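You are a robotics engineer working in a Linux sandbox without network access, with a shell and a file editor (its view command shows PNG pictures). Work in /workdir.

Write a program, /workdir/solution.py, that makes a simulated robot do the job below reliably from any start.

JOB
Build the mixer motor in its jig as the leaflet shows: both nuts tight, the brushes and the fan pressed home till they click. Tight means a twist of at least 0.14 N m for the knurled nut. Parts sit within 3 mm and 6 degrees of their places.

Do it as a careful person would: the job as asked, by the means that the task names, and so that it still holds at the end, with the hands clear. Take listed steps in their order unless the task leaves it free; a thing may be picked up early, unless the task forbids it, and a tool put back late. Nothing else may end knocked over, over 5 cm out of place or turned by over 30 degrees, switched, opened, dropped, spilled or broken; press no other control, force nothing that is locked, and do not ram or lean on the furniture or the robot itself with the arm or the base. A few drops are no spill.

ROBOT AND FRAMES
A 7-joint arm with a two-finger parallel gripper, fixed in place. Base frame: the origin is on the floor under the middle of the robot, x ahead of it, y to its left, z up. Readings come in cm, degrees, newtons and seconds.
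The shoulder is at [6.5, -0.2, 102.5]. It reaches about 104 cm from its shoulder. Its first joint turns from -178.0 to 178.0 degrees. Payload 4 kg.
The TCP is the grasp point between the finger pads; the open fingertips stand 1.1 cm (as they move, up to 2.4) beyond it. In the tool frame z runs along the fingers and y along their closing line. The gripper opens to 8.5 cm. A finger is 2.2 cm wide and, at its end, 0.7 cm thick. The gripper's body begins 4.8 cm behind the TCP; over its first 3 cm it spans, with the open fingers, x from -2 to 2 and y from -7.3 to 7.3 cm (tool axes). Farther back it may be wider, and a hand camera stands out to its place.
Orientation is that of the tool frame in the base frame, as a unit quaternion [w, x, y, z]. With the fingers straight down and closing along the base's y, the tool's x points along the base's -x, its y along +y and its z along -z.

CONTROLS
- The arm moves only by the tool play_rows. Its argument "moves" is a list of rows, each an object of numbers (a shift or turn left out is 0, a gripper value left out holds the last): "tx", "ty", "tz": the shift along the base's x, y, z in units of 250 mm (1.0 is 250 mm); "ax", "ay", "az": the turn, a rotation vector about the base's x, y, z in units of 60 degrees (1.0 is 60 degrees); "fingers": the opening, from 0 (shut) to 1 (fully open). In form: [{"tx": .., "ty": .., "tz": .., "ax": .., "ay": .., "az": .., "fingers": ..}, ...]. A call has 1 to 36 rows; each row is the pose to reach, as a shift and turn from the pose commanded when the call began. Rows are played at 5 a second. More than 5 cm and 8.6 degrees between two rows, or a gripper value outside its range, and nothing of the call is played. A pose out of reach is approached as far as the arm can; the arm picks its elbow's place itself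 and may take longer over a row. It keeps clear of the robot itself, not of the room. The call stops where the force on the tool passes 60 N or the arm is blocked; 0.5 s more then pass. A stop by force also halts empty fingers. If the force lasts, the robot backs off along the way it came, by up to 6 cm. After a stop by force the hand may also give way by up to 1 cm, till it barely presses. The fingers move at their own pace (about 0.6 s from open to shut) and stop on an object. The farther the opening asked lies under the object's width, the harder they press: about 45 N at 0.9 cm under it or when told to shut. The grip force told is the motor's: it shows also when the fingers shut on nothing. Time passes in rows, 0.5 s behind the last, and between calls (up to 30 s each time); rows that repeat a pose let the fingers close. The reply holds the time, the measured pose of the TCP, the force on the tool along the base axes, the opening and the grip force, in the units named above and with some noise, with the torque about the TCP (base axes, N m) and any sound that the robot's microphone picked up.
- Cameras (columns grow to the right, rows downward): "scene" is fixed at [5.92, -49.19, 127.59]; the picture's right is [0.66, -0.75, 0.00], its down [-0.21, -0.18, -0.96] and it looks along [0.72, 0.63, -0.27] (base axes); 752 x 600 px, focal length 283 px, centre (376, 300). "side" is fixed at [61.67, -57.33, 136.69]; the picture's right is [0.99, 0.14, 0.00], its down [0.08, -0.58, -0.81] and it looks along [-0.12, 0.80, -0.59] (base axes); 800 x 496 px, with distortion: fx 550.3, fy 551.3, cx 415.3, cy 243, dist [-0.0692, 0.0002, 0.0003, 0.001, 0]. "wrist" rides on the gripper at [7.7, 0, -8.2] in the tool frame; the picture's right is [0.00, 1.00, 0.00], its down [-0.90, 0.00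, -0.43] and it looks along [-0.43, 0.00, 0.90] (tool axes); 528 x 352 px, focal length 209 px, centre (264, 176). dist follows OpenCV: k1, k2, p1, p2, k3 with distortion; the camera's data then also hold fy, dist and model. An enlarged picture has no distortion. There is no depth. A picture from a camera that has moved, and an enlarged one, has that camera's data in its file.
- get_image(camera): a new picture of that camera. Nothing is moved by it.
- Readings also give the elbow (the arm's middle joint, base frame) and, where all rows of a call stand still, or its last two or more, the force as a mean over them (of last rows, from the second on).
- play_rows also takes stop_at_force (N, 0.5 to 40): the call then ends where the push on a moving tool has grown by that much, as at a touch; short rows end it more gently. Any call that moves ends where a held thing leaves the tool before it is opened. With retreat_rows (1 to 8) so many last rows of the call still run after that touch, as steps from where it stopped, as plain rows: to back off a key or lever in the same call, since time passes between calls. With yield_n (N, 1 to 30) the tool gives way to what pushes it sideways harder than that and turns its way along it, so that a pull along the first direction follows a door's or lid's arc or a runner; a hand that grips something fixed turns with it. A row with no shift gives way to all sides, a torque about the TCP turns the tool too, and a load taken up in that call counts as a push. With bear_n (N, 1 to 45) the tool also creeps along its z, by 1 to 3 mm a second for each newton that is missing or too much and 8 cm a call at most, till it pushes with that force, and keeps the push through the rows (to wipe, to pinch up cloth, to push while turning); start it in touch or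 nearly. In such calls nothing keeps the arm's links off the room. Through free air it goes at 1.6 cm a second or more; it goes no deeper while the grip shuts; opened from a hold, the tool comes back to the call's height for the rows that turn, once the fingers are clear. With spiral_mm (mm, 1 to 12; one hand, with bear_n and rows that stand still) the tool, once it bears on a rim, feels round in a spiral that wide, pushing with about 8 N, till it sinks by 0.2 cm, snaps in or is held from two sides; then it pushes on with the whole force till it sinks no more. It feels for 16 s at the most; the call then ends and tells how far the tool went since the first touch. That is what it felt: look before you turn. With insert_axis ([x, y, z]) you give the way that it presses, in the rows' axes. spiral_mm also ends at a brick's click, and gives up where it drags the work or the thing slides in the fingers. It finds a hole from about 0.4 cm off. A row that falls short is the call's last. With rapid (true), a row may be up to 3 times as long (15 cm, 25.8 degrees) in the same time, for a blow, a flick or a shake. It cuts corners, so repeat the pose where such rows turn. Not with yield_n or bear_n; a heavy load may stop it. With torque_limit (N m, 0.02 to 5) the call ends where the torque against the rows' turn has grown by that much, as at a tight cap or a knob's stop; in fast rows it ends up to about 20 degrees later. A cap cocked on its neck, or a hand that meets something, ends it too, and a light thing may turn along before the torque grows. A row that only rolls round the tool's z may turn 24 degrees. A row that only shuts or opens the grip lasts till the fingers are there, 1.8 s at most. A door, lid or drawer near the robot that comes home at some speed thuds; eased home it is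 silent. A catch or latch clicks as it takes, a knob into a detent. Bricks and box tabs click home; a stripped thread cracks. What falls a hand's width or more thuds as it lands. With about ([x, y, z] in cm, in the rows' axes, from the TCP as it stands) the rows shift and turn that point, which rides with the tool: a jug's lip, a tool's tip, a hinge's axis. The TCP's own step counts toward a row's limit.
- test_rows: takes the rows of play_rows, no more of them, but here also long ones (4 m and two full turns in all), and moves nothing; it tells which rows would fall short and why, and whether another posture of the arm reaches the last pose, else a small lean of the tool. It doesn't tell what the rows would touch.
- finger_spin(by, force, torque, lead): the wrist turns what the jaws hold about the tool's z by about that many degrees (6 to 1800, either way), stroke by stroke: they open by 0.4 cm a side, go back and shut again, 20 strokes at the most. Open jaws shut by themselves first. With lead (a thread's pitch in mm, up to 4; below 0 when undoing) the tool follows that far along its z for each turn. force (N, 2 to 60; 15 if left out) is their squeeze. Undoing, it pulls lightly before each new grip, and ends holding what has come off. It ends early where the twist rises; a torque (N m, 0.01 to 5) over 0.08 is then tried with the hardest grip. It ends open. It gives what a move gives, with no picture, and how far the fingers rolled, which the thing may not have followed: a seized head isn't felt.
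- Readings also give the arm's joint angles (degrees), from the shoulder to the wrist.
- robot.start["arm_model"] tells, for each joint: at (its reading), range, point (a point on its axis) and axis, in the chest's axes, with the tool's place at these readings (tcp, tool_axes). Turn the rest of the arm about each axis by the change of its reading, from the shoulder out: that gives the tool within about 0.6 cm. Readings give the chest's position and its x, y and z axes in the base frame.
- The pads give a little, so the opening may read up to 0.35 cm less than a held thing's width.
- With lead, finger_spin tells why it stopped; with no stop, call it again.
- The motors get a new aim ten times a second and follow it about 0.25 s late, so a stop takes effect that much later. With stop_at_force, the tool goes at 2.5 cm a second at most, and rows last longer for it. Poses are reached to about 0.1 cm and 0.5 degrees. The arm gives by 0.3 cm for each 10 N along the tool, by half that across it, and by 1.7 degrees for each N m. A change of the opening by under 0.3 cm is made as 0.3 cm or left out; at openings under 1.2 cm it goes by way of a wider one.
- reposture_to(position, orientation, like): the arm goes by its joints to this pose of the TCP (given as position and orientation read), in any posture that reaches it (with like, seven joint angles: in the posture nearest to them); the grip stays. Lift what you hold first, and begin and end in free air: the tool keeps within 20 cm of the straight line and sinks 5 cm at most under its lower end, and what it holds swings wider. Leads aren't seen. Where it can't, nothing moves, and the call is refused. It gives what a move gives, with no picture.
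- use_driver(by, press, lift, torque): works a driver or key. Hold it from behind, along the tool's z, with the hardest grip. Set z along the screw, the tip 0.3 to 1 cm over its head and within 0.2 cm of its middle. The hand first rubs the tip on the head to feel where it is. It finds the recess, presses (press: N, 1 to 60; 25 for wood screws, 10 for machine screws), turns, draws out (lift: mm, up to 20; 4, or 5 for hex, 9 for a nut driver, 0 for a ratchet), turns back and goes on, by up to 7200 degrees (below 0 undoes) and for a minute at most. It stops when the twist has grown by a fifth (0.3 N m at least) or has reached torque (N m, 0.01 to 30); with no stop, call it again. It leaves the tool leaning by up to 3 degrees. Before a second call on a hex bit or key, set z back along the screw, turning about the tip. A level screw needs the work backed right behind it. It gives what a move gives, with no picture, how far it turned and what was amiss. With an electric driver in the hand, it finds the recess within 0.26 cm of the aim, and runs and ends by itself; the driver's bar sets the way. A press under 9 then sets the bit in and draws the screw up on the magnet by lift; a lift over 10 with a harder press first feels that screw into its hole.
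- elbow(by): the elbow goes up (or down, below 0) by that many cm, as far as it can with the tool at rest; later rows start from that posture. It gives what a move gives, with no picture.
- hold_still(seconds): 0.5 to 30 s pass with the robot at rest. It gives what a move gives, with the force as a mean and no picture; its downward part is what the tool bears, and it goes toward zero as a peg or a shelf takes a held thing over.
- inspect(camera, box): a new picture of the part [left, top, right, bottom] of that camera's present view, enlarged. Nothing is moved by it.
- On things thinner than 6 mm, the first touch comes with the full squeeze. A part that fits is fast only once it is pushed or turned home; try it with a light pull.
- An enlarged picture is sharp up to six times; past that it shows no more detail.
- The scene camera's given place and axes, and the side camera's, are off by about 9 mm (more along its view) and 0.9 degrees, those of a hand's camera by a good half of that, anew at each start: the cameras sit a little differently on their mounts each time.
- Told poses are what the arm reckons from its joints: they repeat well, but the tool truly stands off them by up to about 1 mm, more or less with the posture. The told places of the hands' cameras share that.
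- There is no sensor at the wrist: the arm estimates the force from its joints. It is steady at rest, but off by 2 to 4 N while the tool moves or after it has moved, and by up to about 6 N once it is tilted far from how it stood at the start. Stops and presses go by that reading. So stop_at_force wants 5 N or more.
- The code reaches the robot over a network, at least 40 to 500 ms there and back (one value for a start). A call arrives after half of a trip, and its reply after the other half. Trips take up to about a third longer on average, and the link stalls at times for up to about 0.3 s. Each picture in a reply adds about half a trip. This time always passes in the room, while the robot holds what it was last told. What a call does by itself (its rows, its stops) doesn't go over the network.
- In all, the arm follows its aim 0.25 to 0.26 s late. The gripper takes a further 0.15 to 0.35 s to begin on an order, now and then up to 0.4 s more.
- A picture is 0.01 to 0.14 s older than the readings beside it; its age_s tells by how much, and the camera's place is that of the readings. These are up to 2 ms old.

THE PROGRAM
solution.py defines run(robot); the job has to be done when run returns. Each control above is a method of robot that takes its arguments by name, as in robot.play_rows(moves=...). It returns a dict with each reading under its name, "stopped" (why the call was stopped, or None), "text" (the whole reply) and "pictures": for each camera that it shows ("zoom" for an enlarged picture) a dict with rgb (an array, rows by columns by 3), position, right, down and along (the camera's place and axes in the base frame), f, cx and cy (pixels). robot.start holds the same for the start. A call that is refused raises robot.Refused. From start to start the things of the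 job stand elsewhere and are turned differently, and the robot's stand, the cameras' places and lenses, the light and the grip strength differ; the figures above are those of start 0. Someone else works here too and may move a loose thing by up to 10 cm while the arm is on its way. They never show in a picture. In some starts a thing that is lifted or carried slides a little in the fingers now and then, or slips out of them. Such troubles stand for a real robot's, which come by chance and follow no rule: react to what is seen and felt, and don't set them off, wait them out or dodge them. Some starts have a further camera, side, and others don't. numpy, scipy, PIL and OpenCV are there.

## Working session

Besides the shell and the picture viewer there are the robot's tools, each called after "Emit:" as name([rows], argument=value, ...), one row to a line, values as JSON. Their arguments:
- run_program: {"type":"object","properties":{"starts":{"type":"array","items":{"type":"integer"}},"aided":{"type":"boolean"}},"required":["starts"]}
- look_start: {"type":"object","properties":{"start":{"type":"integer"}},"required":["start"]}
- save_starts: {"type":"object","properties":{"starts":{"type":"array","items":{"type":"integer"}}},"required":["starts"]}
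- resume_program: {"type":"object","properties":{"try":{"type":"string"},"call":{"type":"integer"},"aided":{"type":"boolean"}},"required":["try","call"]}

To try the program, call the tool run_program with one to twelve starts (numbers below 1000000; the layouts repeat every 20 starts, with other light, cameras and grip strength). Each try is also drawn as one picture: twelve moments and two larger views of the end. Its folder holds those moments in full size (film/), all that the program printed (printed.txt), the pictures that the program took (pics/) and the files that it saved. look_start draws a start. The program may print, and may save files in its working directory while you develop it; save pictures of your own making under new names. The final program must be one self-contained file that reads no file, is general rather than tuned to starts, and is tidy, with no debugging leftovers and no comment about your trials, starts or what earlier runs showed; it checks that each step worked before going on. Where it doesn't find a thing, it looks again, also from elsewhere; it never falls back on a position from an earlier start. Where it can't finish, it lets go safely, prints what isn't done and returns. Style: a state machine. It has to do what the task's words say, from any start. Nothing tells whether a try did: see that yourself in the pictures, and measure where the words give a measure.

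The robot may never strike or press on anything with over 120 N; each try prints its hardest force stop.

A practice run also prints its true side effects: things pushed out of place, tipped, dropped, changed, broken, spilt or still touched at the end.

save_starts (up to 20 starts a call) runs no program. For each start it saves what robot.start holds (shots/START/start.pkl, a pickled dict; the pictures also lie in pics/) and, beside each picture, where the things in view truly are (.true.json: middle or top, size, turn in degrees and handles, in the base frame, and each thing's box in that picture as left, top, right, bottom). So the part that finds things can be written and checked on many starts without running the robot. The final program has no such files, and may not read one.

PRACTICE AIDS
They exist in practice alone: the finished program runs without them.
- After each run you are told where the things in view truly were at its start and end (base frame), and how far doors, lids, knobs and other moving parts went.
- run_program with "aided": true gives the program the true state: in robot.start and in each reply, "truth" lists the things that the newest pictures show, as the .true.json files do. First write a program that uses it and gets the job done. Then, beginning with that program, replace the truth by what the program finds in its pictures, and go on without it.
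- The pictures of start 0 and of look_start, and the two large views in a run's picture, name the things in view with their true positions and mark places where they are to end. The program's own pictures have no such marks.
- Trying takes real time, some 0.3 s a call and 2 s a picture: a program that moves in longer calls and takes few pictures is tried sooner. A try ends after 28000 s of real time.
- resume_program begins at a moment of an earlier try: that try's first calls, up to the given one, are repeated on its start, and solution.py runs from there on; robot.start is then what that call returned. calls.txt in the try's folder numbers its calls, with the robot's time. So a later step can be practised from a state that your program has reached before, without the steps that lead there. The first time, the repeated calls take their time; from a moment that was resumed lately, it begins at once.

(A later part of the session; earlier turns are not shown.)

```bash
cd /workdir && cat src/80_job.py src/90_run.py
```

```text
# ---------------------------------------------------------------- the state machine

PECKS = [(0.11, angle) for angle in (0, 180, 60, 240, 120, 300)] + [(0.22, angle) for angle in range(0, 360, 40)]
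BRUSH_TRIES = [(0, 0), (0, 0.14), (0, -0.14), (0.13, 0.05), (-0.13, 0.05), (0, 0.28), (0, -0.26),
               (0.13, 0.2), (-0.13, 0.2), (0.13, -0.12), (-0.13, -0.12), (0.25, 0.05), (-0.25, 0.05)]
CIRCLES = [(radius, angle) for radius in (0.1, 0.2) for angle in range(0, 360, 45)]
SPAN = (-34, 104)                                          # the bearings that the survey takes in
RINGS = ((42, -8, 18), (53, -13, 15), (62, -18, 13))       # distance, lean and spacing of the survey's views
FAIR = 4.0                                                 # a grasp that costs more is worth a regrasp
PATIENCE = 12                                              # troubles in one step before the job is given up
MENDS = {"bearing": "seat", "nut": "screw", "brush": "pinch", "fan": "seat"}


class Job(Worker):
    """Each state is a method that returns the name of the next state."""

    def __init__(self, robot):
        super().__init__(robot)
        self.jig = self.views = self.first_chart = self.reason = None
        self.part = self.chosen = self.placing = self.bias = None
        self.done, self.flaws = [], []
        self.staging = self.entering = self.fast = False
        self.troubles = self.searches = self.mends = 0

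    @property
    def step(self):
        return STEPS[len(self.done)]

    @property
    def frame(self):
        """The motor's frame: that of the lower bracket, once it stands in the jig."""
        return self.done[0].pose if self.done else self.jig.pose @ shift(z=1.0)

    def advance(self, state):
        """Run one state. Returns the next one, which after a trouble is its remedy."""
        try:
            return getattr(self, state)()
        except (Trouble, self.arm.robot.Refused, ArithmeticError, LookupError, ValueError, cv2.error) as trouble:
            note(f"TROUBLE in {state}: {trouble}" + ("" if isinstance(trouble, Trouble) else traceback.format_exc()[-600:]))
            self.troubles, self.reason = self.troubles + 1, str(trouble)
            if self.troubles > PATIENCE + 6:
                return None
            if self.troubles > PATIENCE + (3 if self.arm.gripping else 0):
                return "leave"
            return getattr(trouble, "remedy", "recover")

    # -- after a trouble

    def recover(self):
        if self.held:
            return "withdraw" if self.entering else "set_down"
        return "verify" if self.entering else "choose" if self.bench else "survey"

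    def withdraw(self):
        """Draw the part back out the way it came, to put it down and take it anew."""
        self.entering = not self.edge_on(self.backed_off(), 0.3, 12)
        return "release" if self.entering else "set_down"

    def slipped(self):
        """The part has left the fingers: it may be on its way into the motor, or anywhere on the table."""
        thing = self.held
        thing.pose, thing.examined = self.arm.tool @ inv(self.hold), False
        self.held = self.grasp = self.hold = None
        self.arm.go(shift(z=3) @ self.arm.tool, 0.8)
        self.entering = bool(self.placing) and math.dist(thing.centre[:2], self.jig.centre[:2]) < 9
        if self.entering:
            return "trace"
        self.bench.things.remove(thing)
        return "survey"

    def leave(self):
        """Ease down whatever is still in the hand, and draw the hand clear."""
        if self.arm.gripping:
            height = self.room().lowest(self.arm.tool, self.arm.opening) - self.bench.height
            self.edge_on(shift(z=-height) @ self.arm.tool, 0.4)
            self.let_go()
        self.held = None
        if self.bench:
            self.rise()
        return None

    # -- finding things

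    def glide(self, polar):
        """Move through the free air high over the bench."""
        arm = self.arm
        for _ in range(4):
            if arm.play(eased(arm, arm.here(), np.array(polar, float), 4.0), FULL_OPEN):
                return
            if not arm.shied:
                break
        raise Trouble("the arm was stopped on its way")

    def survey(self):
        """Take pictures all over the table; each new search does so from other places."""
        arm, level, self.entering = self.arm, self.arm.shoulder[2] + 4.5, False
        if self.bench:
            self.rise()
        else:
            arm.go(shift(z=max(0.0, level + 2 - arm.tool[2, 3])) @ arm.tool, 3.0, FULL_OPEN)
            arm.reposture(0)
        self.views, span = [], SPAN
        for ring, (distance, lean, spacing) in enumerate(RINGS):
            bearings = np.arange(span[1] - self.searches * 0.4 % 1 * spacing, span[0] - spacing / 2, -spacing)
            bearings, views = bearings[::-1] if ring == 1 else bearings, []
            for bearing in bearings:
                self.glide([bearing, distance - 2 * (self.searches % 3), level, 0, lean, 0])
                views.append(arm.look([132, 12 - 6 * ring, 396, 188 - 6 * ring]))
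            if arm.eye.table is None:
                arm.eye.table = table_colour([view.rgb for view in views])
            seen = [bearing for bearing, view in zip(bearings, views)
                    if hue_map(view, "table")[:120, 130:400].mean() > 0.05]
            span = np.clip((min(seen) - 18, max(seen) + 18), *SPAN) if seen else span
            self.views += [view for view in views if hue_map(view, "table").mean() > 0.02]
        self.searches += 1
        return "take_stock" if self.bench else "calibrate"

    def calibrate(self):
        """Find the jig, and with it the true place of the hand camera."""
        arm, views = self.arm, []
        placed = find_jig(self.views, table_height(self.views))
        if placed is None:
            raise Trouble("the jig is not in sight")
        jig = Thing("jig", placed)
        bearing, top = arm.polar(placed)[0], placed[:3, 3] + 1.8 * Z
        for roll, lean, height in ((-120, (0, 0), 22), (-120, (0, 0), 36), (0, (0, 0), 36), (0, (0, 0), 22),
                                   (0, (30, 0), 21), (0, (-30, 0), 21), (0, (0, -28), 21), (120, (0, 0), 22)):
            rotation = arm.from_polar([bearing, 1, 0, *lean, roll])[:3, :3]
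            self.glide(arm.polar(pose(top + rotation[:, 2] * height / rotation[2, 2], rotation)))
            arm.raise_elbow(6)
            views.append(arm.look_at(jig.skin[::20], 2.0))
        jig.pose, misfit = calibrate(arm.eye, views, placed)
        note("calibrated", jig=jig.pose[:3, 3], misfit=misfit)
        if misfit > 0.12:
            raise Trouble("the views of the jig disagree")
        self.jig, self.bench = jig, Bench(jig.pose[2, 3])
        self.bench.things.append(jig)
        return "take_stock"

    def missing(self):
        return [kind for kind in KINDS for _ in range(KINDS[kind].count - len(self.bench.all(kind)))]

    def take_stock(self):
        """Strike out what is no longer in its place, and find what is missing."""
        bench = self.bench
        if not bench.all("leaflet"):
            bench.things += find_leaflet(Chart(bench, self.views, self.jig.centre, 70, 0.8), self.arm.shoulder)
        chart = Chart(bench, self.views, self.jig.centre, 62)
        bench.outline = table_outline(chart)
        bench.things = [thing for thing in bench.things
                        if thing.fitted or thing.kind not in KINDS or still_there(chart, thing)]
        census(chart, self.missing(), self.first_chart)
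        note("stock", job=self)
        self.views, self.first_chart = None, self.first_chart or chart
        return "survey" if self.searches == 1 and (self.missing() or not bench.all("leaflet")) else "choose"

    def refute(self, thing, why):
        """Strike out a thing that was likely never there, and look for it anew."""
        self.bench.things.remove(thing)
        self.bench.mirages.append(thing)
        raise Trouble(why, "survey")

    def examine(self, thing):
        """Look at a loose thing from close by, to see just how it lies; in doubt, from a third side too."""
        views = self.views_of(thing)
        placed, share, flat = fit_closely(self.bench, thing, views)
        if share > 0.15 and (share < 0.36 or not flat):
            views.append(self.view_of(thing, views, 2.0))
            placed, share, flat = fit_closely(self.bench, thing, views)
        note("located", thing, placed, share, views, flat=flat)
        if share < (0.28 if thing.solid.size > 3 else 0.33):
            self.refute(thing, f"the {thing.kind} is not where it was seen")
        thing.pose, thing.flat, thing.examined = placed, flat, True

    # -- choosing what to pick up, and how

    def choose(self):
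        self.entering, self.placing = False, None
        if len(self.done) == len(STEPS) or self.troubles > PATIENCE:
            return "leave"
        loose = [thing for thing in self.bench.loose() if thing.kind == self.step.kind]
        if not loose:
            self.reason = f"no {self.step.kind} is to be found"
            return "survey" if self.searches < 9 else "leave"
        self.arm.raise_elbow(35)
        self.part = min(loose, key=lambda thing: np.linalg.norm(thing.centre - self.jig.centre) - 30 * thing.shifts)
        self.examine(self.part)
        return "plan"

    def step_cost(self, thing, *ignored):
        return grasp_for_step(self.arm, self.room(thing, *ignored), thing, self.step, self.frame)

    def stage(self, thing):
        """Where to shift a thing: the step's part so that the step can follow, any other out of the way."""
        def sequel(shifted):
            if thing is self.part:
                handy = 1.5 * Z - unit((shifted.centre - self.arm.shoulder) * (1, 1, 0))
                return min(self.step_cost(shifted, thing)[0], 13 - 3 * shifted.pose[:3, 2] @ handy)
            distance = np.linalg.norm(shifted.centre - self.part.centre)
            tilt = 0 if thing.kind in ("armature", "sleeve") else between(shifted.pose[:3, 2], Z)
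            return 6 * ramp(distance, 16, 8) + tilt / 15

        return Staging(self.arm, self.bench, thing, sequel)

    def neighbours(self, thing):
        """The other loose things, the nearest first, each with its distance."""
        tree = cKDTree(thing.skin)
        others = [(tree.query(other.skin)[0].min(), other) for other in self.bench.loose() if other is not thing]
        return sorted(others, key=lambda pair: pair[0])

    def way_to_shift(self, thing, chain=()):
        """The thing and a grasp to shift it by; or, if others hinder that, one of them and a grasp for that."""
        near = [other for distance, other in self.neighbours(thing) if distance < 6 and other not in chain]
        loads = [other for other in near if lies_on(other, thing)]
        if not loads and thing.shifts < 3:
            options = []
            for placed in either_end(thing.kind, thing.pose):
                thing.pose = placed
                options.append((*self.stage(thing).grasp(), placed))
            _, grasp, thing.pose = min(options, key=lambda option: option[0])
            if grasp:
                return thing, grasp
        for other in (loads or near)[:3] if len(chain) < 2 else ():
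            found = self.way_to_shift(other, (*chain, thing))
            if found:
                return found
        return None

    def next_move(self):
        """What to pick up next, by which grasp, and whether it is only to be shifted."""
        part, loose = self.part, self.bench.loose()
        for thing in loose if not self.done else ():
            found = thing is not part and crowds(thing, self.frame) and self.way_to_shift(thing, (part,))
            if found:
                return (*found, True)
        cost, grasp = self.step_cost(part)
        covered = any(lies_on(other, part) for other in loose if other is not part)
        if grasp and not covered and (part.flat or part.shifts > 1) and (cost < FAIR or part.shifts):
            return part, grasp, False
        if part.shifts and not grasp:
            loose.sort(key=lambda thing: min(np.linalg.norm(thing.centre - at.centre) for at in (part, self.jig)))
            for thing in loose[1:5]:
                found = self.step_cost(part, thing)[1] and self.way_to_shift(thing, (part,))
                if found:
                    return (*found, True)
        found = self.way_to_shift(part)
        if found:
            return (*found, True)
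        if grasp:
            return part, grasp, False
        if part.doubted:
            self.refute(part, f"there is no way to grasp the {part.kind}")
        part.doubted = True
        raise Trouble(f"there is no way to grasp the {part.kind}")

    def plan(self):
        """Settle on the next move, looking closely at whatever the hand or the thing would pass narrowly."""
        doubtful = [other for distance, other in self.neighbours(self.part) if distance < 1.0 and not other.examined]
        if not doubtful:
            thing, grasp, self.staging = self.next_move()
            self.chosen = (thing, grasp)
            tools = [thing.pose @ grasp.hold @ shift(z=-back) for back in (0, 2, 4.5)]
            opening = open_wide(grasp.grip)
            doubtful = [other for other in self.bench.loose() if not other.examined
                        and (other is thing or min(hand_gap(tool, opening, other.skin) for tool in tools) < 0.9)]
            note("grasp", kind=thing.kind, staging=self.staging, pitch=grasp.pitch, hold=grasp.hold[:3, 3], polar=self.arm.polar(tools[0]))
        for other in doubtful:
            self.examine(other)
        return "plan" if doubtful else "pick"

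    def pick(self):
        self.take(*self.chosen)
        return "set_down" if self.staging else "bring"

    def set_down(self):
        """Put the held thing down on bare table; or back where it was, if it is slipping or no place is found."""
        arm, thing, goal = self.arm, self.held, None
        for _ in range(3):
            if not self.check_hold() and goal is not None:
                break
            at_origin = apart(arm.tool, shift(z=4) @ self.origin) < 0.5
            placed = None if self.unsure and at_origin else self.stage(thing).best(self.hold, self.grasp.grip.width)[1]
            goal = self.origin if placed is None else placed @ self.hold
            goal = shift(z=max(0.0, self.bench.height + 0.12 - hand_lowest(goal, self.grasp.grip.width))) @ goal
            note("set down", back=placed is None, at=goal[:3, 3], polar=arm.polar(goal))
            if placed is None and at_origin:
                break
            self.travel(shift(z=3 if placed is not None else 4) @ goal)
        if self.edge_on(shift(z=0.7) @ goal, 0.5, 9):
            arm.go(shift(z=0.5) @ goal, 0.2)
            arm.go(goal, 0.1, stop_at_force=7)
        self.check_hold(least=1)
        self.let_go()
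        thing.examined, thing.flat, thing.shifts = False, True, thing.shifts + (placed is not None)
< truncated lines 297-382 >
....4 and np.linalg.norm(np.cross(off, self.way)) < 0.04:
                break
        note("aimed", gap=gap, off=off)

    def feed(self, end):
        """Go on, slowly at first, until the part is this far short of home. Returns whether it got there."""
        first = max(end, self.shortfall() - 0.9)
        return self.edge_on(self.goal(first), 0.1) and (first == end or self.edge_on(self.goal(end), 0.3))

    def insert(self):
        """Feed the part in. Where it is held up, see whether it has slid, and try a little to each side."""
        arm, step, drop = self.arm, self.step, self.placing.drop
        tries, centre, deepest = 0, self.bias, self.shortfall()
        side, enough = unit(np.cross(self.way, self.frame[:3, 0])), max(drop, step.tight) + 0.25
        while not self.feed(drop if drop > 0.4 else -0.4) and self.shortfall() > enough:
            slid = self.check_hold(least=1)
            short = self.shortfall()
            note("held up", short=short, force=arm.force, tries=tries)
            astray = farthest(self.held.solid, arm.tool @ inv(self.hold), self.goal(short) @ inv(self.hold))
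            if tries == len(PECKS) or slid and astray > 0.8:
                raise Trouble(f"the {step.title} does not go in")
            if short < enough:
                break
            if short < deepest - 0.6:
                tries, centre, deepest = 0, self.bias, short
            arm.go(pose(-self.way * 0.4) @ arm.tool, 0.2)
            radius, angle = PECKS[tries]
            self.bias, tries = pose(turn(self.way, angle) @ side * radius * (not slid)) @ centre, tries + 1
            arm.go(self.goal(short + 0.3), 0.1)
        note("inserted", short=self.shortfall(), force=arm.force, off=arm.tool[:3, 3] - self.goal(0)[:3, 3])
        if step.kind == "bearing":
            self.press(self.goal(0), 12, 0.3 if step.title == "lower bearing" else None)
        if step.kind == "fan":
            self.press(self.goal(0), 46)
        if step.kind in ("bearing", "nut"):
            self.let_go()
            return MENDS[step.kind]
        return "release"

    def press(self, home, most, slack=None):
        """Push toward this pose of the tool, on its line, till a click is heard or the force is `most`; then ease off.

        With `slack`, a stop that near to the pose will do; held up farther off, the tool feels round in a small circle.
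        Returns how far short of the pose it stopped.
        """
        arm, way, side = self.arm, self.way, unit(np.cross(self.way, self.frame[:3, 0]))
        arm.aim, start, rest = arm.tool, arm.tool, arm.force
        offsets, offset, gain, stride = iter(CIRCLES), np.zeros(3), 0.0, 0.0
        for _ in range(70):
            error = home[:3, 3] + offset - arm.tool[:3, 3]
            ahead, pushing = error @ way, (rest - arm.force) @ way
            note("push", short=ahead, off=error - way * ahead, force=arm.force, sound=arm.heard)
            if "snap" in arm.heard or ahead < -0.45 or slack and ahead < slack and gain < 0.03 and pushing > 20:
                break
            if pushing > most - 1.5:
                radius, angle = next(offsets, (None, None))
                if slack is None or ahead < slack or radius is None:
                    break
                error = error - offset
                offset = turn(way, angle) @ side * radius
                error = error + offset
            stride = np.clip((most - pushing) / 24, -0.1, 0.55 if gain > 0.6 * stride > 0 and ahead > 1.1 else 0.25)
            before = arm.tool[:3, 3]
            if not arm.push(way * stride + 0.8 * (error - way * ahead), 0.2):
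                break
            gain = (arm.tool[:3, 3] - before) @ way
        eased_off = pose(way * ((arm.tool[:3, 3] - start[:3, 3]) @ way) + offset) @ start
        arm.play(arm.line(arm.aim, eased_off, 0.4), base=arm.aim)
        return ahead

    def seat(self):
        """Press a bearing, or a fan that has not clicked, home with the fingertips; a cocked bearing at its rim too."""
        arm, thing, short = self.arm, self.part, max(self.shortfall(), 0.0)
        opening = 1.1 if self.step.title == "upper bearing" else 0.5
        rotation = (self.home @ self.chosen[1].hold)[:3, :3]
        edge = -1.1 if rotation[2, 0] > 0.2 else 0
        goal = pose(carry(self.home, (0, 0, thing.solid.high[2])) - rotation @ (edge, 0, tip_reach(opening)), rotation)
        if self.mends:
            self.travel(shift(z=short + 3) @ goal, opening)
        else:
            arm.go(shift(z=1.3) @ arm.tool, 0.4)
            arm.set_fingers(opening)
        for aside in (0,) if not edge else (0.65, -0.65, 0) if self.mends else (0, 0.65, -0.65, 0):
            spot = pose(unit(rotation[:, 0] * (1, 1, 0)) * aside) @ goal
            arm.go(shift(z=short + 0.5) @ spot, 0.3)
            arm.go(shift(z=short + 0.3) @ spot, 0.1)
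            arm.go(shift(z=-0.2) @ spot, 0.1, stop_at_force=6)
            slack = 0.07 if thing.kind == "bearing" and not aside else None
            left = self.press(spot, 46 if self.mends or not edge else 36, slack)
            note("seated", aside=aside, left=left)
            if left < 0.08 and not aside:
                break
            arm.go(shift(z=0.6) @ arm.tool, 0.3)
        arm.go(shift(z=4) @ arm.tool, 0.8)
        return "verify"

    def screw(self):
        """Take a nut that sits on its stud squarely, and turn it down tight."""
        arm, grasp = self.arm, self.chosen[1]
        tool = pose(-self.way * max(self.shortfall(), 0.0)) @ self.home @ grasp.hold
        if self.mends:
            self.travel(shift(z=3) @ tool, open_wide(grasp.grip))
        if apart(arm.tool, tool) > 0.08 or between(arm.tool[:3, 2], tool[:3, 2]) > 1.5:
            self.edge_on(tool, 0.2)
        for _ in range(4):
            arm.read(arm.robot.finger_spin(by=900, force=15, torque=0.25, lead=1.0))
            note("spun", width=arm.opening, left=(arm.tool[:3, 3] - (self.home @ grasp.hold)[:3, 3]), text=arm.stopped)
            if arm.stopped:
                break
        self.fast, arm.aim = "torque asked for" in (arm.stopped or ""), arm.tool
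        arm.go(shift(z=4) @ arm.tool, 0.8)
        return "verify"

    def give(self):
        """How far the top of the motor has given way to the part."""
        top = self.done[7]
        view = self.arm.look_at(top.skin[::10], 1.0)
        shifts, screens = np.arange(-0.6, 1.2, 0.04), self.bench.screens(top.centre, top)
        scores = sweep(top.solid, self.bias @ top.pose, shifts[:, None] * self.way, [view], 0.08, screens)
        note("give", shift=shifts[scores.argmax()], score=scores.max(), show=([view], [(top.solid, pose(shifts[scores.argmax()] * self.way) @ self.bias @ top.pose)]))
        return shifts[scores.argmax()]

    def plug(self):
        """Slide a brush part way into its holder. A miss is seen, not felt: the motor tips that easily."""
        arm, step, centre = self.arm, self.step, self.bias
        across = np.cross(Z, self.way)
        for aside, up in BRUSH_TRIES:
            if aside or up:
                self.bias = pose(across * aside + Z * up) @ centre
                self.line_up()
            arm.push(self.way * (self.shortfall() - step.lead + 0.55), 0.09)
            if self.shortfall() + self.give() < step.lead - 0.22:
                break
            arm.push(-self.way * 0.85, 0.15)
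            if self.give() < -0.15:
                break
        else:
            raise Trouble("the brush finds no way in")
        for reach in (0.15, 0.25, 0.35):
            arm.push(self.way * (self.shortfall() - 0.8), 0.09)
            if self.shortfall() + self.give() < 0.97:
                break
            wiggle = [pose(d * reach * k) @ arm.aim
                      for d in (Z, across, Z) for k in (0.5, 1, 0.5, 0, -0.5, -1, -0.5, 0)]
            arm.play(wiggle, base=arm.aim)
        short = self.shortfall()
        self.let_go()
        self.part.pose = pose(-self.way * short) @ self.frame @ self.placing.home
        arm.go(shift(z=4) @ arm.tool, 0.5)
        return "pinch"

    def pinch(self):
        """Squeeze a brush home: one finger on its cap, the other behind the upper bracket."""
        arm, brush, top = self.arm, self.part, self.done[7]
        home = self.frame @ self.placing.home
        width = 6.76
        poses = [home @ shift(3.2) @ spin(Z, -12 * side) @ pose((-1.41, -2.15 * side, 0.4), tool_down(yaw))
                 for side in (1, -1) for yaw in (90, -90)]
        tips = min(poses, key=lambda tool: strain(arm, tool @ shift(z=-2)))
        self.travel(tips @ shift(z=-7.5), FULL_OPEN)
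        view = arm.look_at(np.vstack([top.skin[::10], brush.skin[::10]]), 0.8)
        bias = self.anchor(view, top.centre, 6.0, ("upper bracket",))
        shorts, screens = np.arange(-0.1, 1.5, 0.04), self.bench.screens(brush.centre, brush)
        found = []
        for sag in (0, 3, 6, 9, 12):
            placed = bias @ home @ shift(1.2, 0, 0.7) @ spin(Y, -sag) @ shift(-1.2, 0, -0.7)
            scores = sweep(brush.solid, placed, -shorts[:, None] * self.way, [view], 0.08, screens)
            found.append((scores.max(), shorts[scores.argmax()], 2.9 * math.tan(math.radians(sag)), placed))
        _, short, sag, placed = max(found, key=lambda f: f[0])
        note("brush stands", short=short, sag=sag, score=[f[0] for f in found], show=([view], [(brush.solid, pose(-self.way * short) @ placed)]))

        def hand(left, opening, rise):
            """The pose with the outer finger on the cap of a brush that is `left` short of home."""
            offset = Z * rise - self.way * (left + (width - opening) / 2)
            return pose(offset) @ bias @ tips @ shift(z=-tip_reach(opening))

        start = hand((short + FULL_OPEN - width) / 2, FULL_OPEN, -sag / 2)
        arm.go(shift(z=2.4) @ start, 0.6)
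        arm.go(shift(z=2.0) @ start, 0.2)
        arm.go(start, 0.2, stop_at_force=7)
        note("pinch stopped", when=arm.stopped, off=arm.tool[:3, 3] - start[:3, 3], force=arm.force)
        if sag > 0.2:
            arm.go(hand(short - 0.2, FULL_OPEN, -sag / 2), 0.1)
            arm.go(hand(short - 0.45, FULL_OPEN, sag / 2), 0.08)
            short -= 0.3
        last = -1.1
        for left in np.arange(short + 0.1, -1.2, -0.36):
            opening = width + max(left, 0)
            arm.play([hand(max(left, 0), opening, sag / 2)] * 2, width + left, base=arm.aim)
            note("push", left=left, width=arm.opening, force=arm.force, torque=arm.torque, sound=arm.heard)
            if left < last:
                break
            if "snap" in arm.heard:
                last = max(last, min(left, -0.1))
        arm.play([hand(0.8, FULL_OPEN, sag / 2)], FULL_OPEN, base=arm.aim)
        arm.go(shift(z=5) @ arm.tool, 0.6)
        return "verify"

    def release(self):
        self.let_go()
        self.arm.go(shift(z=4) @ self.arm.tool, 0.8)
        return "verify"

    # -- checking a step

    def motor_views(self, margin):
        """Two views of the part, each set right by the parts that are in place."""
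        views = self.views_of(self.part, margin)
        for view in views:
            view.tool = inv(self.anchor(view, self.part.pose[:3, 3])) @ view.tool
        return views

    def standing(self, placed):
        """How far a part in this pose is short of home, and whether it is on its way there: in line and not tilted."""
        home, middle = self.frame @ self.placing.home, self.part.solid.middle
        offset = carry(home, middle) - carry(placed, middle)
        upright = between(placed[:3, 2], home[:3, 2]) < (14 if self.part.kind in MENDS else 5)
        return float(offset @ self.way), upright and np.linalg.norm(np.cross(offset, self.way)) < 0.4

    def verify(self):
        """See that the part sits in its place, and has clicked or is tight if it should be."""
        thing = self.part
        thing.pose = self.frame @ self.placing.home
        views, screens = self.motor_views(2.0), self.bench.screens(thing.centre, thing)
        placed, share = refine(thing.solid, thing.pose, views, (0.1, 0.1, 0.2, 3, 3, 2), 0.4, screens)
        note("verified", thing, placed, share, views, local=(inv(self.frame) @ placed)[:3, 3], tilt=between(placed[:3, 2], Z))
        short, in_line = self.standing(placed)
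        if thing.kind == "bearing":
            self.fast = short < 0.06 and between(placed[:3, 2], Z) < 4
        self.fast = self.fast or thing.kind in ("brush", "fan") and "snap" in self.arm.heard
        if share < (0.3 if self.mends else 0.38) or short > 0.24 or not in_line:
            raise Trouble(f"the {self.step.title} is not in its place", "trace")
        if not self.fast and self.mends < 3:
            self.mends += 1
            raise Trouble(f"the {self.step.title} is not fast", MENDS[thing.kind])
        if not self.fast:
            self.flaws.append(f"the {self.step.title} is not fast")
        if thing.kind not in ("armature", "upper bracket"):     # later parts are aimed by how these stand off home
            thing.pose = refine(thing.solid, thing.pose, views, (0.1, 0.1, 0.002, 0.02, 0.02, 1), 0.3, screens)[0]
        thing.fitted = True
        self.done.append(thing)
        self.troubles, self.searches = 0, 1
        return "choose"

    def trace(self):
        """Look for the part all along its way into the motor, and choose how to go on from there."""
        thing, lead, home = self.part, self.step.lead, self.frame @ self.placing.home
        thing.pose = pose(-self.way * lead / 2) @ home
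        views, screens = self.motor_views(2.5 + lead / 2), self.bench.screens(thing.centre, thing)
        guesses = [nudged(home, np.r_[-self.way * short, turn(Z, yaw) @ X * tilt], thing.solid.middle)
                   for short in np.arange(0, lead + 1.1, 1.0)
                   for tilt, yaw in [(0, 0)] + [(8, yaw) for yaw in range(0, 360, 90)]]
        tried = [search(thing.solid, guess, views, 0.75, 0.15, (0,), 0.6, screens) for guess in guesses]
        fits = [refine(thing.solid, guess, views, (0.3, 0.3, 0.3, 6, 6, 5), 0.3, screens)
                for guess, _ in sorted(tried, key=lambda pair: -pair[1])[:4]]
        placed, share = max(fits, key=lambda pair: pair[1])
        note("traced", thing, placed, share, views, standing=self.standing(placed))
        if share < 0.36:
            self.bench.things.remove(thing)
            return "survey"
        thing.pose, thing.shifts, self.mends = placed, 0, self.mends + 1
        short, in_line = self.standing(placed)
        if in_line and short < 0.2:
            return "verify"
        return MENDS[thing.kind] if in_line and thing.kind in MENDS and short < lead - 0.1 else "choose"


def run(robot):
    job, state = Job(robot), "survey"
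    while state:
        state = job.advance(state)
    for flaw in job.flaws:
        print(f"Not done: {flaw}.")
    left = [step.title for step in STEPS[len(job.done):]]
    if left:
        print(f"Not done: {', '.join(left)}. Stopped because {job.reason}.")
```

```bash
cd /workdir && sed -n 292,388p src/80_job.py; cat src/22_models.py src/45_world.py
```

```text
            arm.go(shift(z=0.5) @ goal, 0.2)
            arm.go(goal, 0.1, stop_at_force=7)
        self.check_hold(least=1)
        self.let_go()
        thing.examined, thing.flat, thing.shifts = False, True, thing.shifts + (placed is not None)
        arm.go(arm.tool @ shift(z=-4.5), 0.8)
        if placed is None:
            raise Trouble(f"the {thing.kind} had to be put back", "choose")
        if topples(thing.kind, placed):
            self.bench.things.remove(thing)
            raise Trouble(f"the {thing.kind} had to be left to topple", "survey")
        return "choose"

    # -- fitting a part

    @property
    def home(self):
        """The part's place in the motor, as the hand camera last had it."""
        return self.bias @ self.frame @ self.placing.home

    @property
    def way(self):
        return self.frame[:3, :3] @ self.step.way

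    def goal(self, short):
        """The tool's pose with the held part this far short of home."""
        return pose(-self.way * short) @ self.home @ self.hold

    def shortfall(self):
        placed = self.arm.tool @ inv(self.hold) if self.held else self.part.pose
        return float((self.home[:3, 3] - placed[:3, 3]) @ self.way)

    def bring(self):
        """Settle how the part, as it lies in the fingers now, is to go in, and carry it to the motor."""
        self.check_hold()
        if self.unsure:
            raise Trouble(f"the {self.step.kind} has slid too far in the fingers")
        placing = best_placing(self.arm, self.room(), self.step, self.frame, self.hold, self.grasp.grip.width)
        if placing.home is None:
            raise Trouble(f"the {self.step.kind} can't be fitted as it is held")
        self.bias, self.placing = np.eye(4), placing
        note("placing", cost=placing.cost, drop=placing.drop, polar=self.arm.polar(self.goal(0)))
        self.arm.heard, self.fast, self.mends = [], self.step.kind not in MENDS, 0
        self.travel(self.goal(self.step.lead + self.step.hover))
        self.entering = True
        return "aim"

    def anchor(self, view, point, reach=9.0, kinds=None):
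        """How the motor's parts round this point stand off their recorded places, as this view has them."""
        def moved(x):
            return pose(point) @ twist(x) @ pose(-point)

        sights = []
        for thing in [self.jig] + self.done:
            if kinds is None or thing.kind in kinds:
                local = carry(inv(thing.pose), point)
                near = thing.solid.within(lambda p, q=local: np.linalg.norm(p - q, axis=1) < reach)
                sights.append((view, near, lambda x, at=thing.pose: moved(x) @ at, self.bench.screens(point, thing)))
        x, _ = align(sights, (0.1, 0.1, 0.04, 0.05, 0.05, 0.3), 0.35)
        note("anchor", x=x, share=_, show=([view], [(s[1], s[2](x)) for s in sights]))
        return moved(x)

    def backed_off(self):
        """The tool's pose with the part drawn straight back to where it is aimed from."""
        return pose(-self.way * max(0.0, self.step.lead + self.step.hover - self.shortfall())) @ self.arm.tool

    def heed_slide(self, least):
        if self.check_hold(least=least) or self.unsure:
            self.arm.go(self.backed_off(), 0.5)
            raise Trouble(f"the {self.step.kind} has slid in the fingers", "bring")

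    def aim(self):
        """Look at the part and its place together, and line them up."""
        arm, step = self.arm, self.step
        self.heed_slide(0)
        entry = carry(self.frame @ self.placing.home, (0, 0, 0)) - self.way * step.lead
        around = np.array([(a, b, 0) for a in (-0.6, 0.6) for b in (-0.6, 0.6)] + [(0, 0, -0.8)])
        self.bias = self.anchor(arm.look_at(entry + step.guide[0] * around, 0.5), entry, *step.guide)
        self.line_up()
        if step.kind == "brush":
            return "plug"
        self.heed_slide(1)
        return "insert"

    def line_up(self):
        """Creep up to the entry, correcting as the part comes on."""
        arm, step = self.arm, self.step
        for gap in (0.9, 0.5, 0.35, 0.25, 0.2, 0.2):
            arm.go(self.goal(step.lead + gap), 0.4 if gap > 0.6 else 0.2)
            off = ((arm.tool - self.goal(step.lead + gap)) @ inv(self.hold))[:3, 3]
            if gap < 0.4 and np.linalg.norm(np.cross(off, self.way)) < 0.04:
                break
        note("aimed", gap=gap, off=off)

    def feed(self, end):
        """Go on, slowly at first, until the part is this far short of home. Returns whether it got there."""
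        first = max(end, self.shortfall() - 0.9)


# ---------------------------------------------------------------- the things
# Each stands on z = 0 of its own frame; x runs from stud to stud.

STUD_X = 3.9
STUDS = ((STUD_X, 0), (-STUD_X, 0))
PEGS = [(x, 3.5) for x in (-6, 0, 6)]
FEET = [(a * 3.6, b * 1.6) for a in (1, -1) for b in (1, -1)]


def seat(z):
    """A bearing's seat on a plate whose top is at z."""
    return [disc(2.86, z, z + 0.4), hole(2.26, z, z + 0.32).shows((0,)), hole(2.26, z + 0.32, z + 0.4, top=2.42),
            hole(1.2, z - 0.6, z)]


SHAPES = {
    "jig": [Prism(15, 10, 0.02, 0, 1.8)]
           + [p for at in FEET for p in (hole(1.06, 1.0, 1.8, at).shows(), hole(1.06, 1.72, 1.8, at, top=1.22))]
           + [disc(0.8, 1.8, 1.83, (a * 6.5, b * 3.95)) for a in (1, -1) for b in (1, -1)],
    "board": [Prism(20, 12, 0.02, 0, 0.8)] + [disc(0.55, 0.8, 1.4, (x, -2.5)) for x in (-7.5, -2.5, 2.5, 7.5)]
             + [p for at in PEGS for p in (disc(1.4, 0.8, 1.4, at), disc(0.55, 1.4, 2.0, at))],
    "leaflet": [Prism(42, 29.7, 0.02, -0.2, 0, (0, 14.85))],
    "block": [Prism(8, 8, 0.02, 0, 2.4), hole(0.88, 0.6, 2.4).shows(), hole(0.88, 2.32, 2.4, top=1.04)],
    "lower bracket": [Prism(9.62, 5.02, 0.8, 1.12, 1.7)] + seat(1.7) + [disc(1.0, 0, 1.12, at) for at in FEET]
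                     + [p for at in STUDS for p in (disc(1.2, 1.7, 5.0, at),
                                                    disc(0.58, 5.0, 16.6, at).shows((0,), True),
                                                    disc(0.58, 16.6, 16.7, at, top=0.4).shows((1,)))],
    "bearing": [disc(2.2, 0, 0.7), hole(1.9, 0.66, 0.7).shows((1,)), disc(1.2, 0.6, 0.7), hole(0.84, 0, 0.7)],
    "air baffle": [disc(6.1, 0, 1.7), Prism(9.2, 1.6, 0.75, 1.42, 1.7), hole(5.5, 0.3, 1.7), hole(3.9, 0, 0.3)]
                  + [hole(0.7, 1.42, 1.7, at) for at in STUDS],
    "field coil": [disc(5.7, 1.0, 6.2), Prism(9.18, 1.34, 0.66, 1.0, 6.2)]
                  + [Prism(4, 0.5, 0.02, 0.9, 6.3, (0, y), cut=True) for y in (3, -3)]
                  + [p.shows() for z0, z1 in ((0, 1.0), (6.2, 7.2))
                     for p in (disc(5.3, z0, z1), Prism(6, 1.5, 0.02, z0, z1, cut=True))]
                  + [hole(3.9, 0, 7.2).shows(), hole(3.9, 6.12, 6.2).shows((1,))]
                  + [p for at in STUDS for p in (hole(0.66, 0, 7, at).shows(), hole(0.66, 6.12, 6.2, at, top=0.82))],
    "armature": [disc(0.78, 0, 16.2), disc(0.6, 16.2, 17.6).shows((0,), True),
                 disc(0.6, 17.6, 17.7, top=0.44).shows((1,)), disc(1.04, 1.9, 3.4, top=1.66),
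                 disc(1.8, 3.4, 3.8, top=2.7).shows(), disc(2.7, 3.8, 4.6, top=3.3).shows(), disc(3.57, 4.6, 10),
                 disc(3.3, 10, 10.8, top=2.8).shows(), disc(2.8, 10.8, 11.3, top=1.9).shows(),
                 disc(2.38, 11.33, 13.5), disc(1.12, 13.5, 14.62, top=0.95)],
    "sleeve": [disc(1.2, 0, 4.2), hole(0.66, 0, 4.2).shows(), hole(0.66, 4.12, 4.2, top=0.82).shows((1,)),
               hole(0.82, 0, 0.08, top=0.66).shows((0,))],
    "upper bracket": [Prism(9.42, 2.5, 0.8, 2.5, 3.1), Prism(2.2, 6.4, 0.3, 2.5, 3.1)] + seat(3.1)
                     + [Prism(1.68, 1.7, 0.02, 0, 2.5, (0, y)) for y in (2.35, -2.35)]
                     + [hole(0.7, 2.5, 3.1, at) for at in STUDS],
    "nut": [disc(1.3, 0, 0.7), disc(1.88, 0.7, 1.6), hole(0.65, 0, 1.6)],
    "brush": [Prism(1.7, 1.4, 0.1, 0, 1.4, (-0.85, 0)), Prism(1.7, 0.64, 0.02, 0.4, 1.0, (0.85, 0))],
    "fan": [disc(5, 0.05, 0.24), disc(1.6, 0, 1.6)]
           + [Prism(4.96, 0.14, 0.02, 0.24, 1.22, angle=a).shows((1,)) for a in range(0, 180, 30)]
           + [hole(0.64, 0, 1.6)],
}
COARSE = {"jig": 0.25, "board": 0.25, "block": 0.25, "leaflet": 0.6}
SOLIDS = {name: Solid(prisms, COARSE.get(name, 0.12)) for name, prisms in SHAPES.items()}


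# ---------------------------------------------------------------- what stands on the bench, and ways past it

class Thing:
    def __init__(self, kind, placed):
        self.kind, self.pose = kind, placed
        self.fitted, self.examined, self.doubted, self.flat = False, False, False, True
        self.shifts = self.misses = 0
        self.tried = []         # poses of the tool from which it was to be picked up

    @property
    def solid(self):
        return SOLIDS[self.kind]

    @property
    def skin(self):
        return carry(self.pose, self.solid.skin)

    @property
    def centre(self):
        return carry(self.pose, self.solid.middle)


class Bench:
    def __init__(self, height):
        self.height, self.outline = height, np.zeros((0, 2))
        self.things, self.mirages = [], []

    def all(self, kind):
        return [thing for thing in self.things if thing.kind == kind]

    def loose(self):
        return [thing for thing in self.things if thing.kind in GRIPS and not thing.fitted]

    def support(self, points, kind=None):
        """The height of the table, jig or board at these points, or of a peg that this kind would sit on."""
        height = np.full(points.shape[:-1], float(self.height))
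        for thing in self.all("jig") + self.all("board"):
            local, plate = carry(inv(thing.pose), points)[..., :2], thing.solid.prisms[0]
            height[(np.abs(local) < plate.half).all(-1)] = self.height + plate.z1
            for peg in PEGS if thing.kind == "board" and kind in ("bearing", "nut") else ():
                height[np.linalg.norm(local - peg, axis=-1) < 1.0] = self.height + (1.4 if kind == "bearing" else 2.0)
        return height

    def screens(self, near, *ignored):
        """The things that may hide something near this point."""
        return [(thing.solid, thing.pose) for thing in self.things
                if thing not in ignored and np.linalg.norm(thing.centre - near) < thing.solid.size + 16]


class Room:
    """The free space over the bench, with some things left out and perhaps a load in the hand."""

    def __init__(self, bench, *ignored, load=None):
        self.bench, self.height, self.load = bench, bench.height, load
        self.points = np.vstack([thing.skin for thing in bench.things if thing not in ignored] + [np.full((1, 3), 1e3)])
        self.tree = cKDTree(self.points)

    def hand_gap(self, tool, opening, most=3.0):
        return hand_gap(tool, opening, self.points, most)

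    def lowest(self, tool, opening):
        """The height of the lowest point of the hand and its load."""
        return min(hand_lowest(tool, opening), math.inf if self.load is None else carry(tool, self.load)[:, 2].min())

    def gap(self, tool, opening, most=3.0):
        gap = min(self.hand_gap(tool, opening, most), self.lowest(tool, opening) - self.height)
        if self.load is not None:
            gap = min(gap, self.tree.query(carry(tool, self.load), distance_upper_bound=most)[0].min())
        return gap


def strain(arm, tool):
    """What a pose costs the arm: little in the middle of its range, infinity beyond it."""
    spare, bearing = arm.spare(tool), heading(tool[:3, 3] - arm.shoulder)
    if spare < 0 or abs(bearing) > 112:
        return math.inf
    roll = math.degrees(math.atan2(tool[1, 0] + tool[0, 1], tool[0, 0] - tool[1, 1]))
    return max(0, 3 - spare) / 3 + (wrap(roll - bearing) / 150) ** 4


def eased(arm, start, goal, pace):
    """Poses from one polar pose to another, gently started and ended."""
    way = goal - start
    shift_rows = np.linalg.norm([math.radians(way[0]) * max(start[1], goal[1]), way[1], way[2]]) / pace
    turn_rows = (abs(way[0] + way[5]) + np.hypot(*way[3:5]) * (1 + abs(way[5]) / 90)) / 7.5
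    rows = max(shift_rows, turn_rows)
    if rows < 0.005:
        return []
    steps = np.r_[0.3, 0.7, np.ones(max(0, math.ceil(rows - 2))), 0.7, 0.3] if rows > 1 else np.ones(2)
    return [arm.from_polar(start + way * share) for share in np.cumsum(steps) / steps.sum()]


def raised(arm, polar, level):
    """The polar pose at this height, drawn in as far as the arm needs."""
    polar = polar.copy()
    polar[2] = level
    for change in sorted(np.arange(-16, 13, 1.0), key=abs):
        if arm.spare(arm.from_polar(polar + np.eye(6)[1] * change)) > 0.2:
            return polar + np.eye(6)[1] * change
    return polar


def route(arm, room, goal, opening, pace=4.0):
    """A path to the goal that keeps clear of everything: direct, or else over the top."""
    start, end = arm.here(), arm.polar(goal)
    if abs(end[5]) > 175 and abs(start[5] - end[5]) > 300:
        end[5] -= 360 * np.sign(end[5])
    first, last = room.gap(arm.tool, opening), room.gap(goal, opening)

    def leg(a, b, most):
        """By how much a leg lacks the gap that it needs: `most`, or less near a tight end of the way."""
        checked, slack = eased(arm, a, b, 1.2), 0.0
        if not all(arm.spare(tool) > -0.3 for tool in checked[::3]):
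            return -5.0
        for tool in checked:
            need = min(most, first - 0.15 + 0.2 * apart(tool, arm.tool), last - 0.15 + 0.2 * apart(tool, goal))
            slack = min(slack, room.gap(tool, opening, max(need, 0) + 0.1) - need)
        return slack

    if min(first, last) > 1 and leg(start, end, 2.2) >= 0:
        return eased(arm, start, end, pace)
    best, best_slack = None, -math.inf
    for level in max(start[2], end[2]) + np.arange(0, 40, 3.0):
        up, over = raised(arm, start, level), raised(arm, end, level)
        for corners in ([start, up, over, end],
                        [start, up, np.r_[up[0], min(up[1], 52), level, 0, 0, up[5]],
                         np.r_[over[0], min(over[1], 52), level, 0, 0, over[5]], over, end]):
            needs = [min(first, 0.8) - 0.15] + [2.2] * (len(corners) - 3) + [min(last, 0.8) - 0.15]
            worst = min(leg(a, b, need) for a, b, need in zip(corners, corners[1:], needs))
            if worst > best_slack + 0.05 or worst >= 0:
                best, best_slack = corners, worst
            if worst >= 0:
                break
        if best_slack >= 0:
            break
    if best_slack < -0.6:
        raise Trouble("no free way for the arm")
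    return [tool for a, b in zip(best, best[1:]) for tool in eased(arm, a, b, pace)]
```

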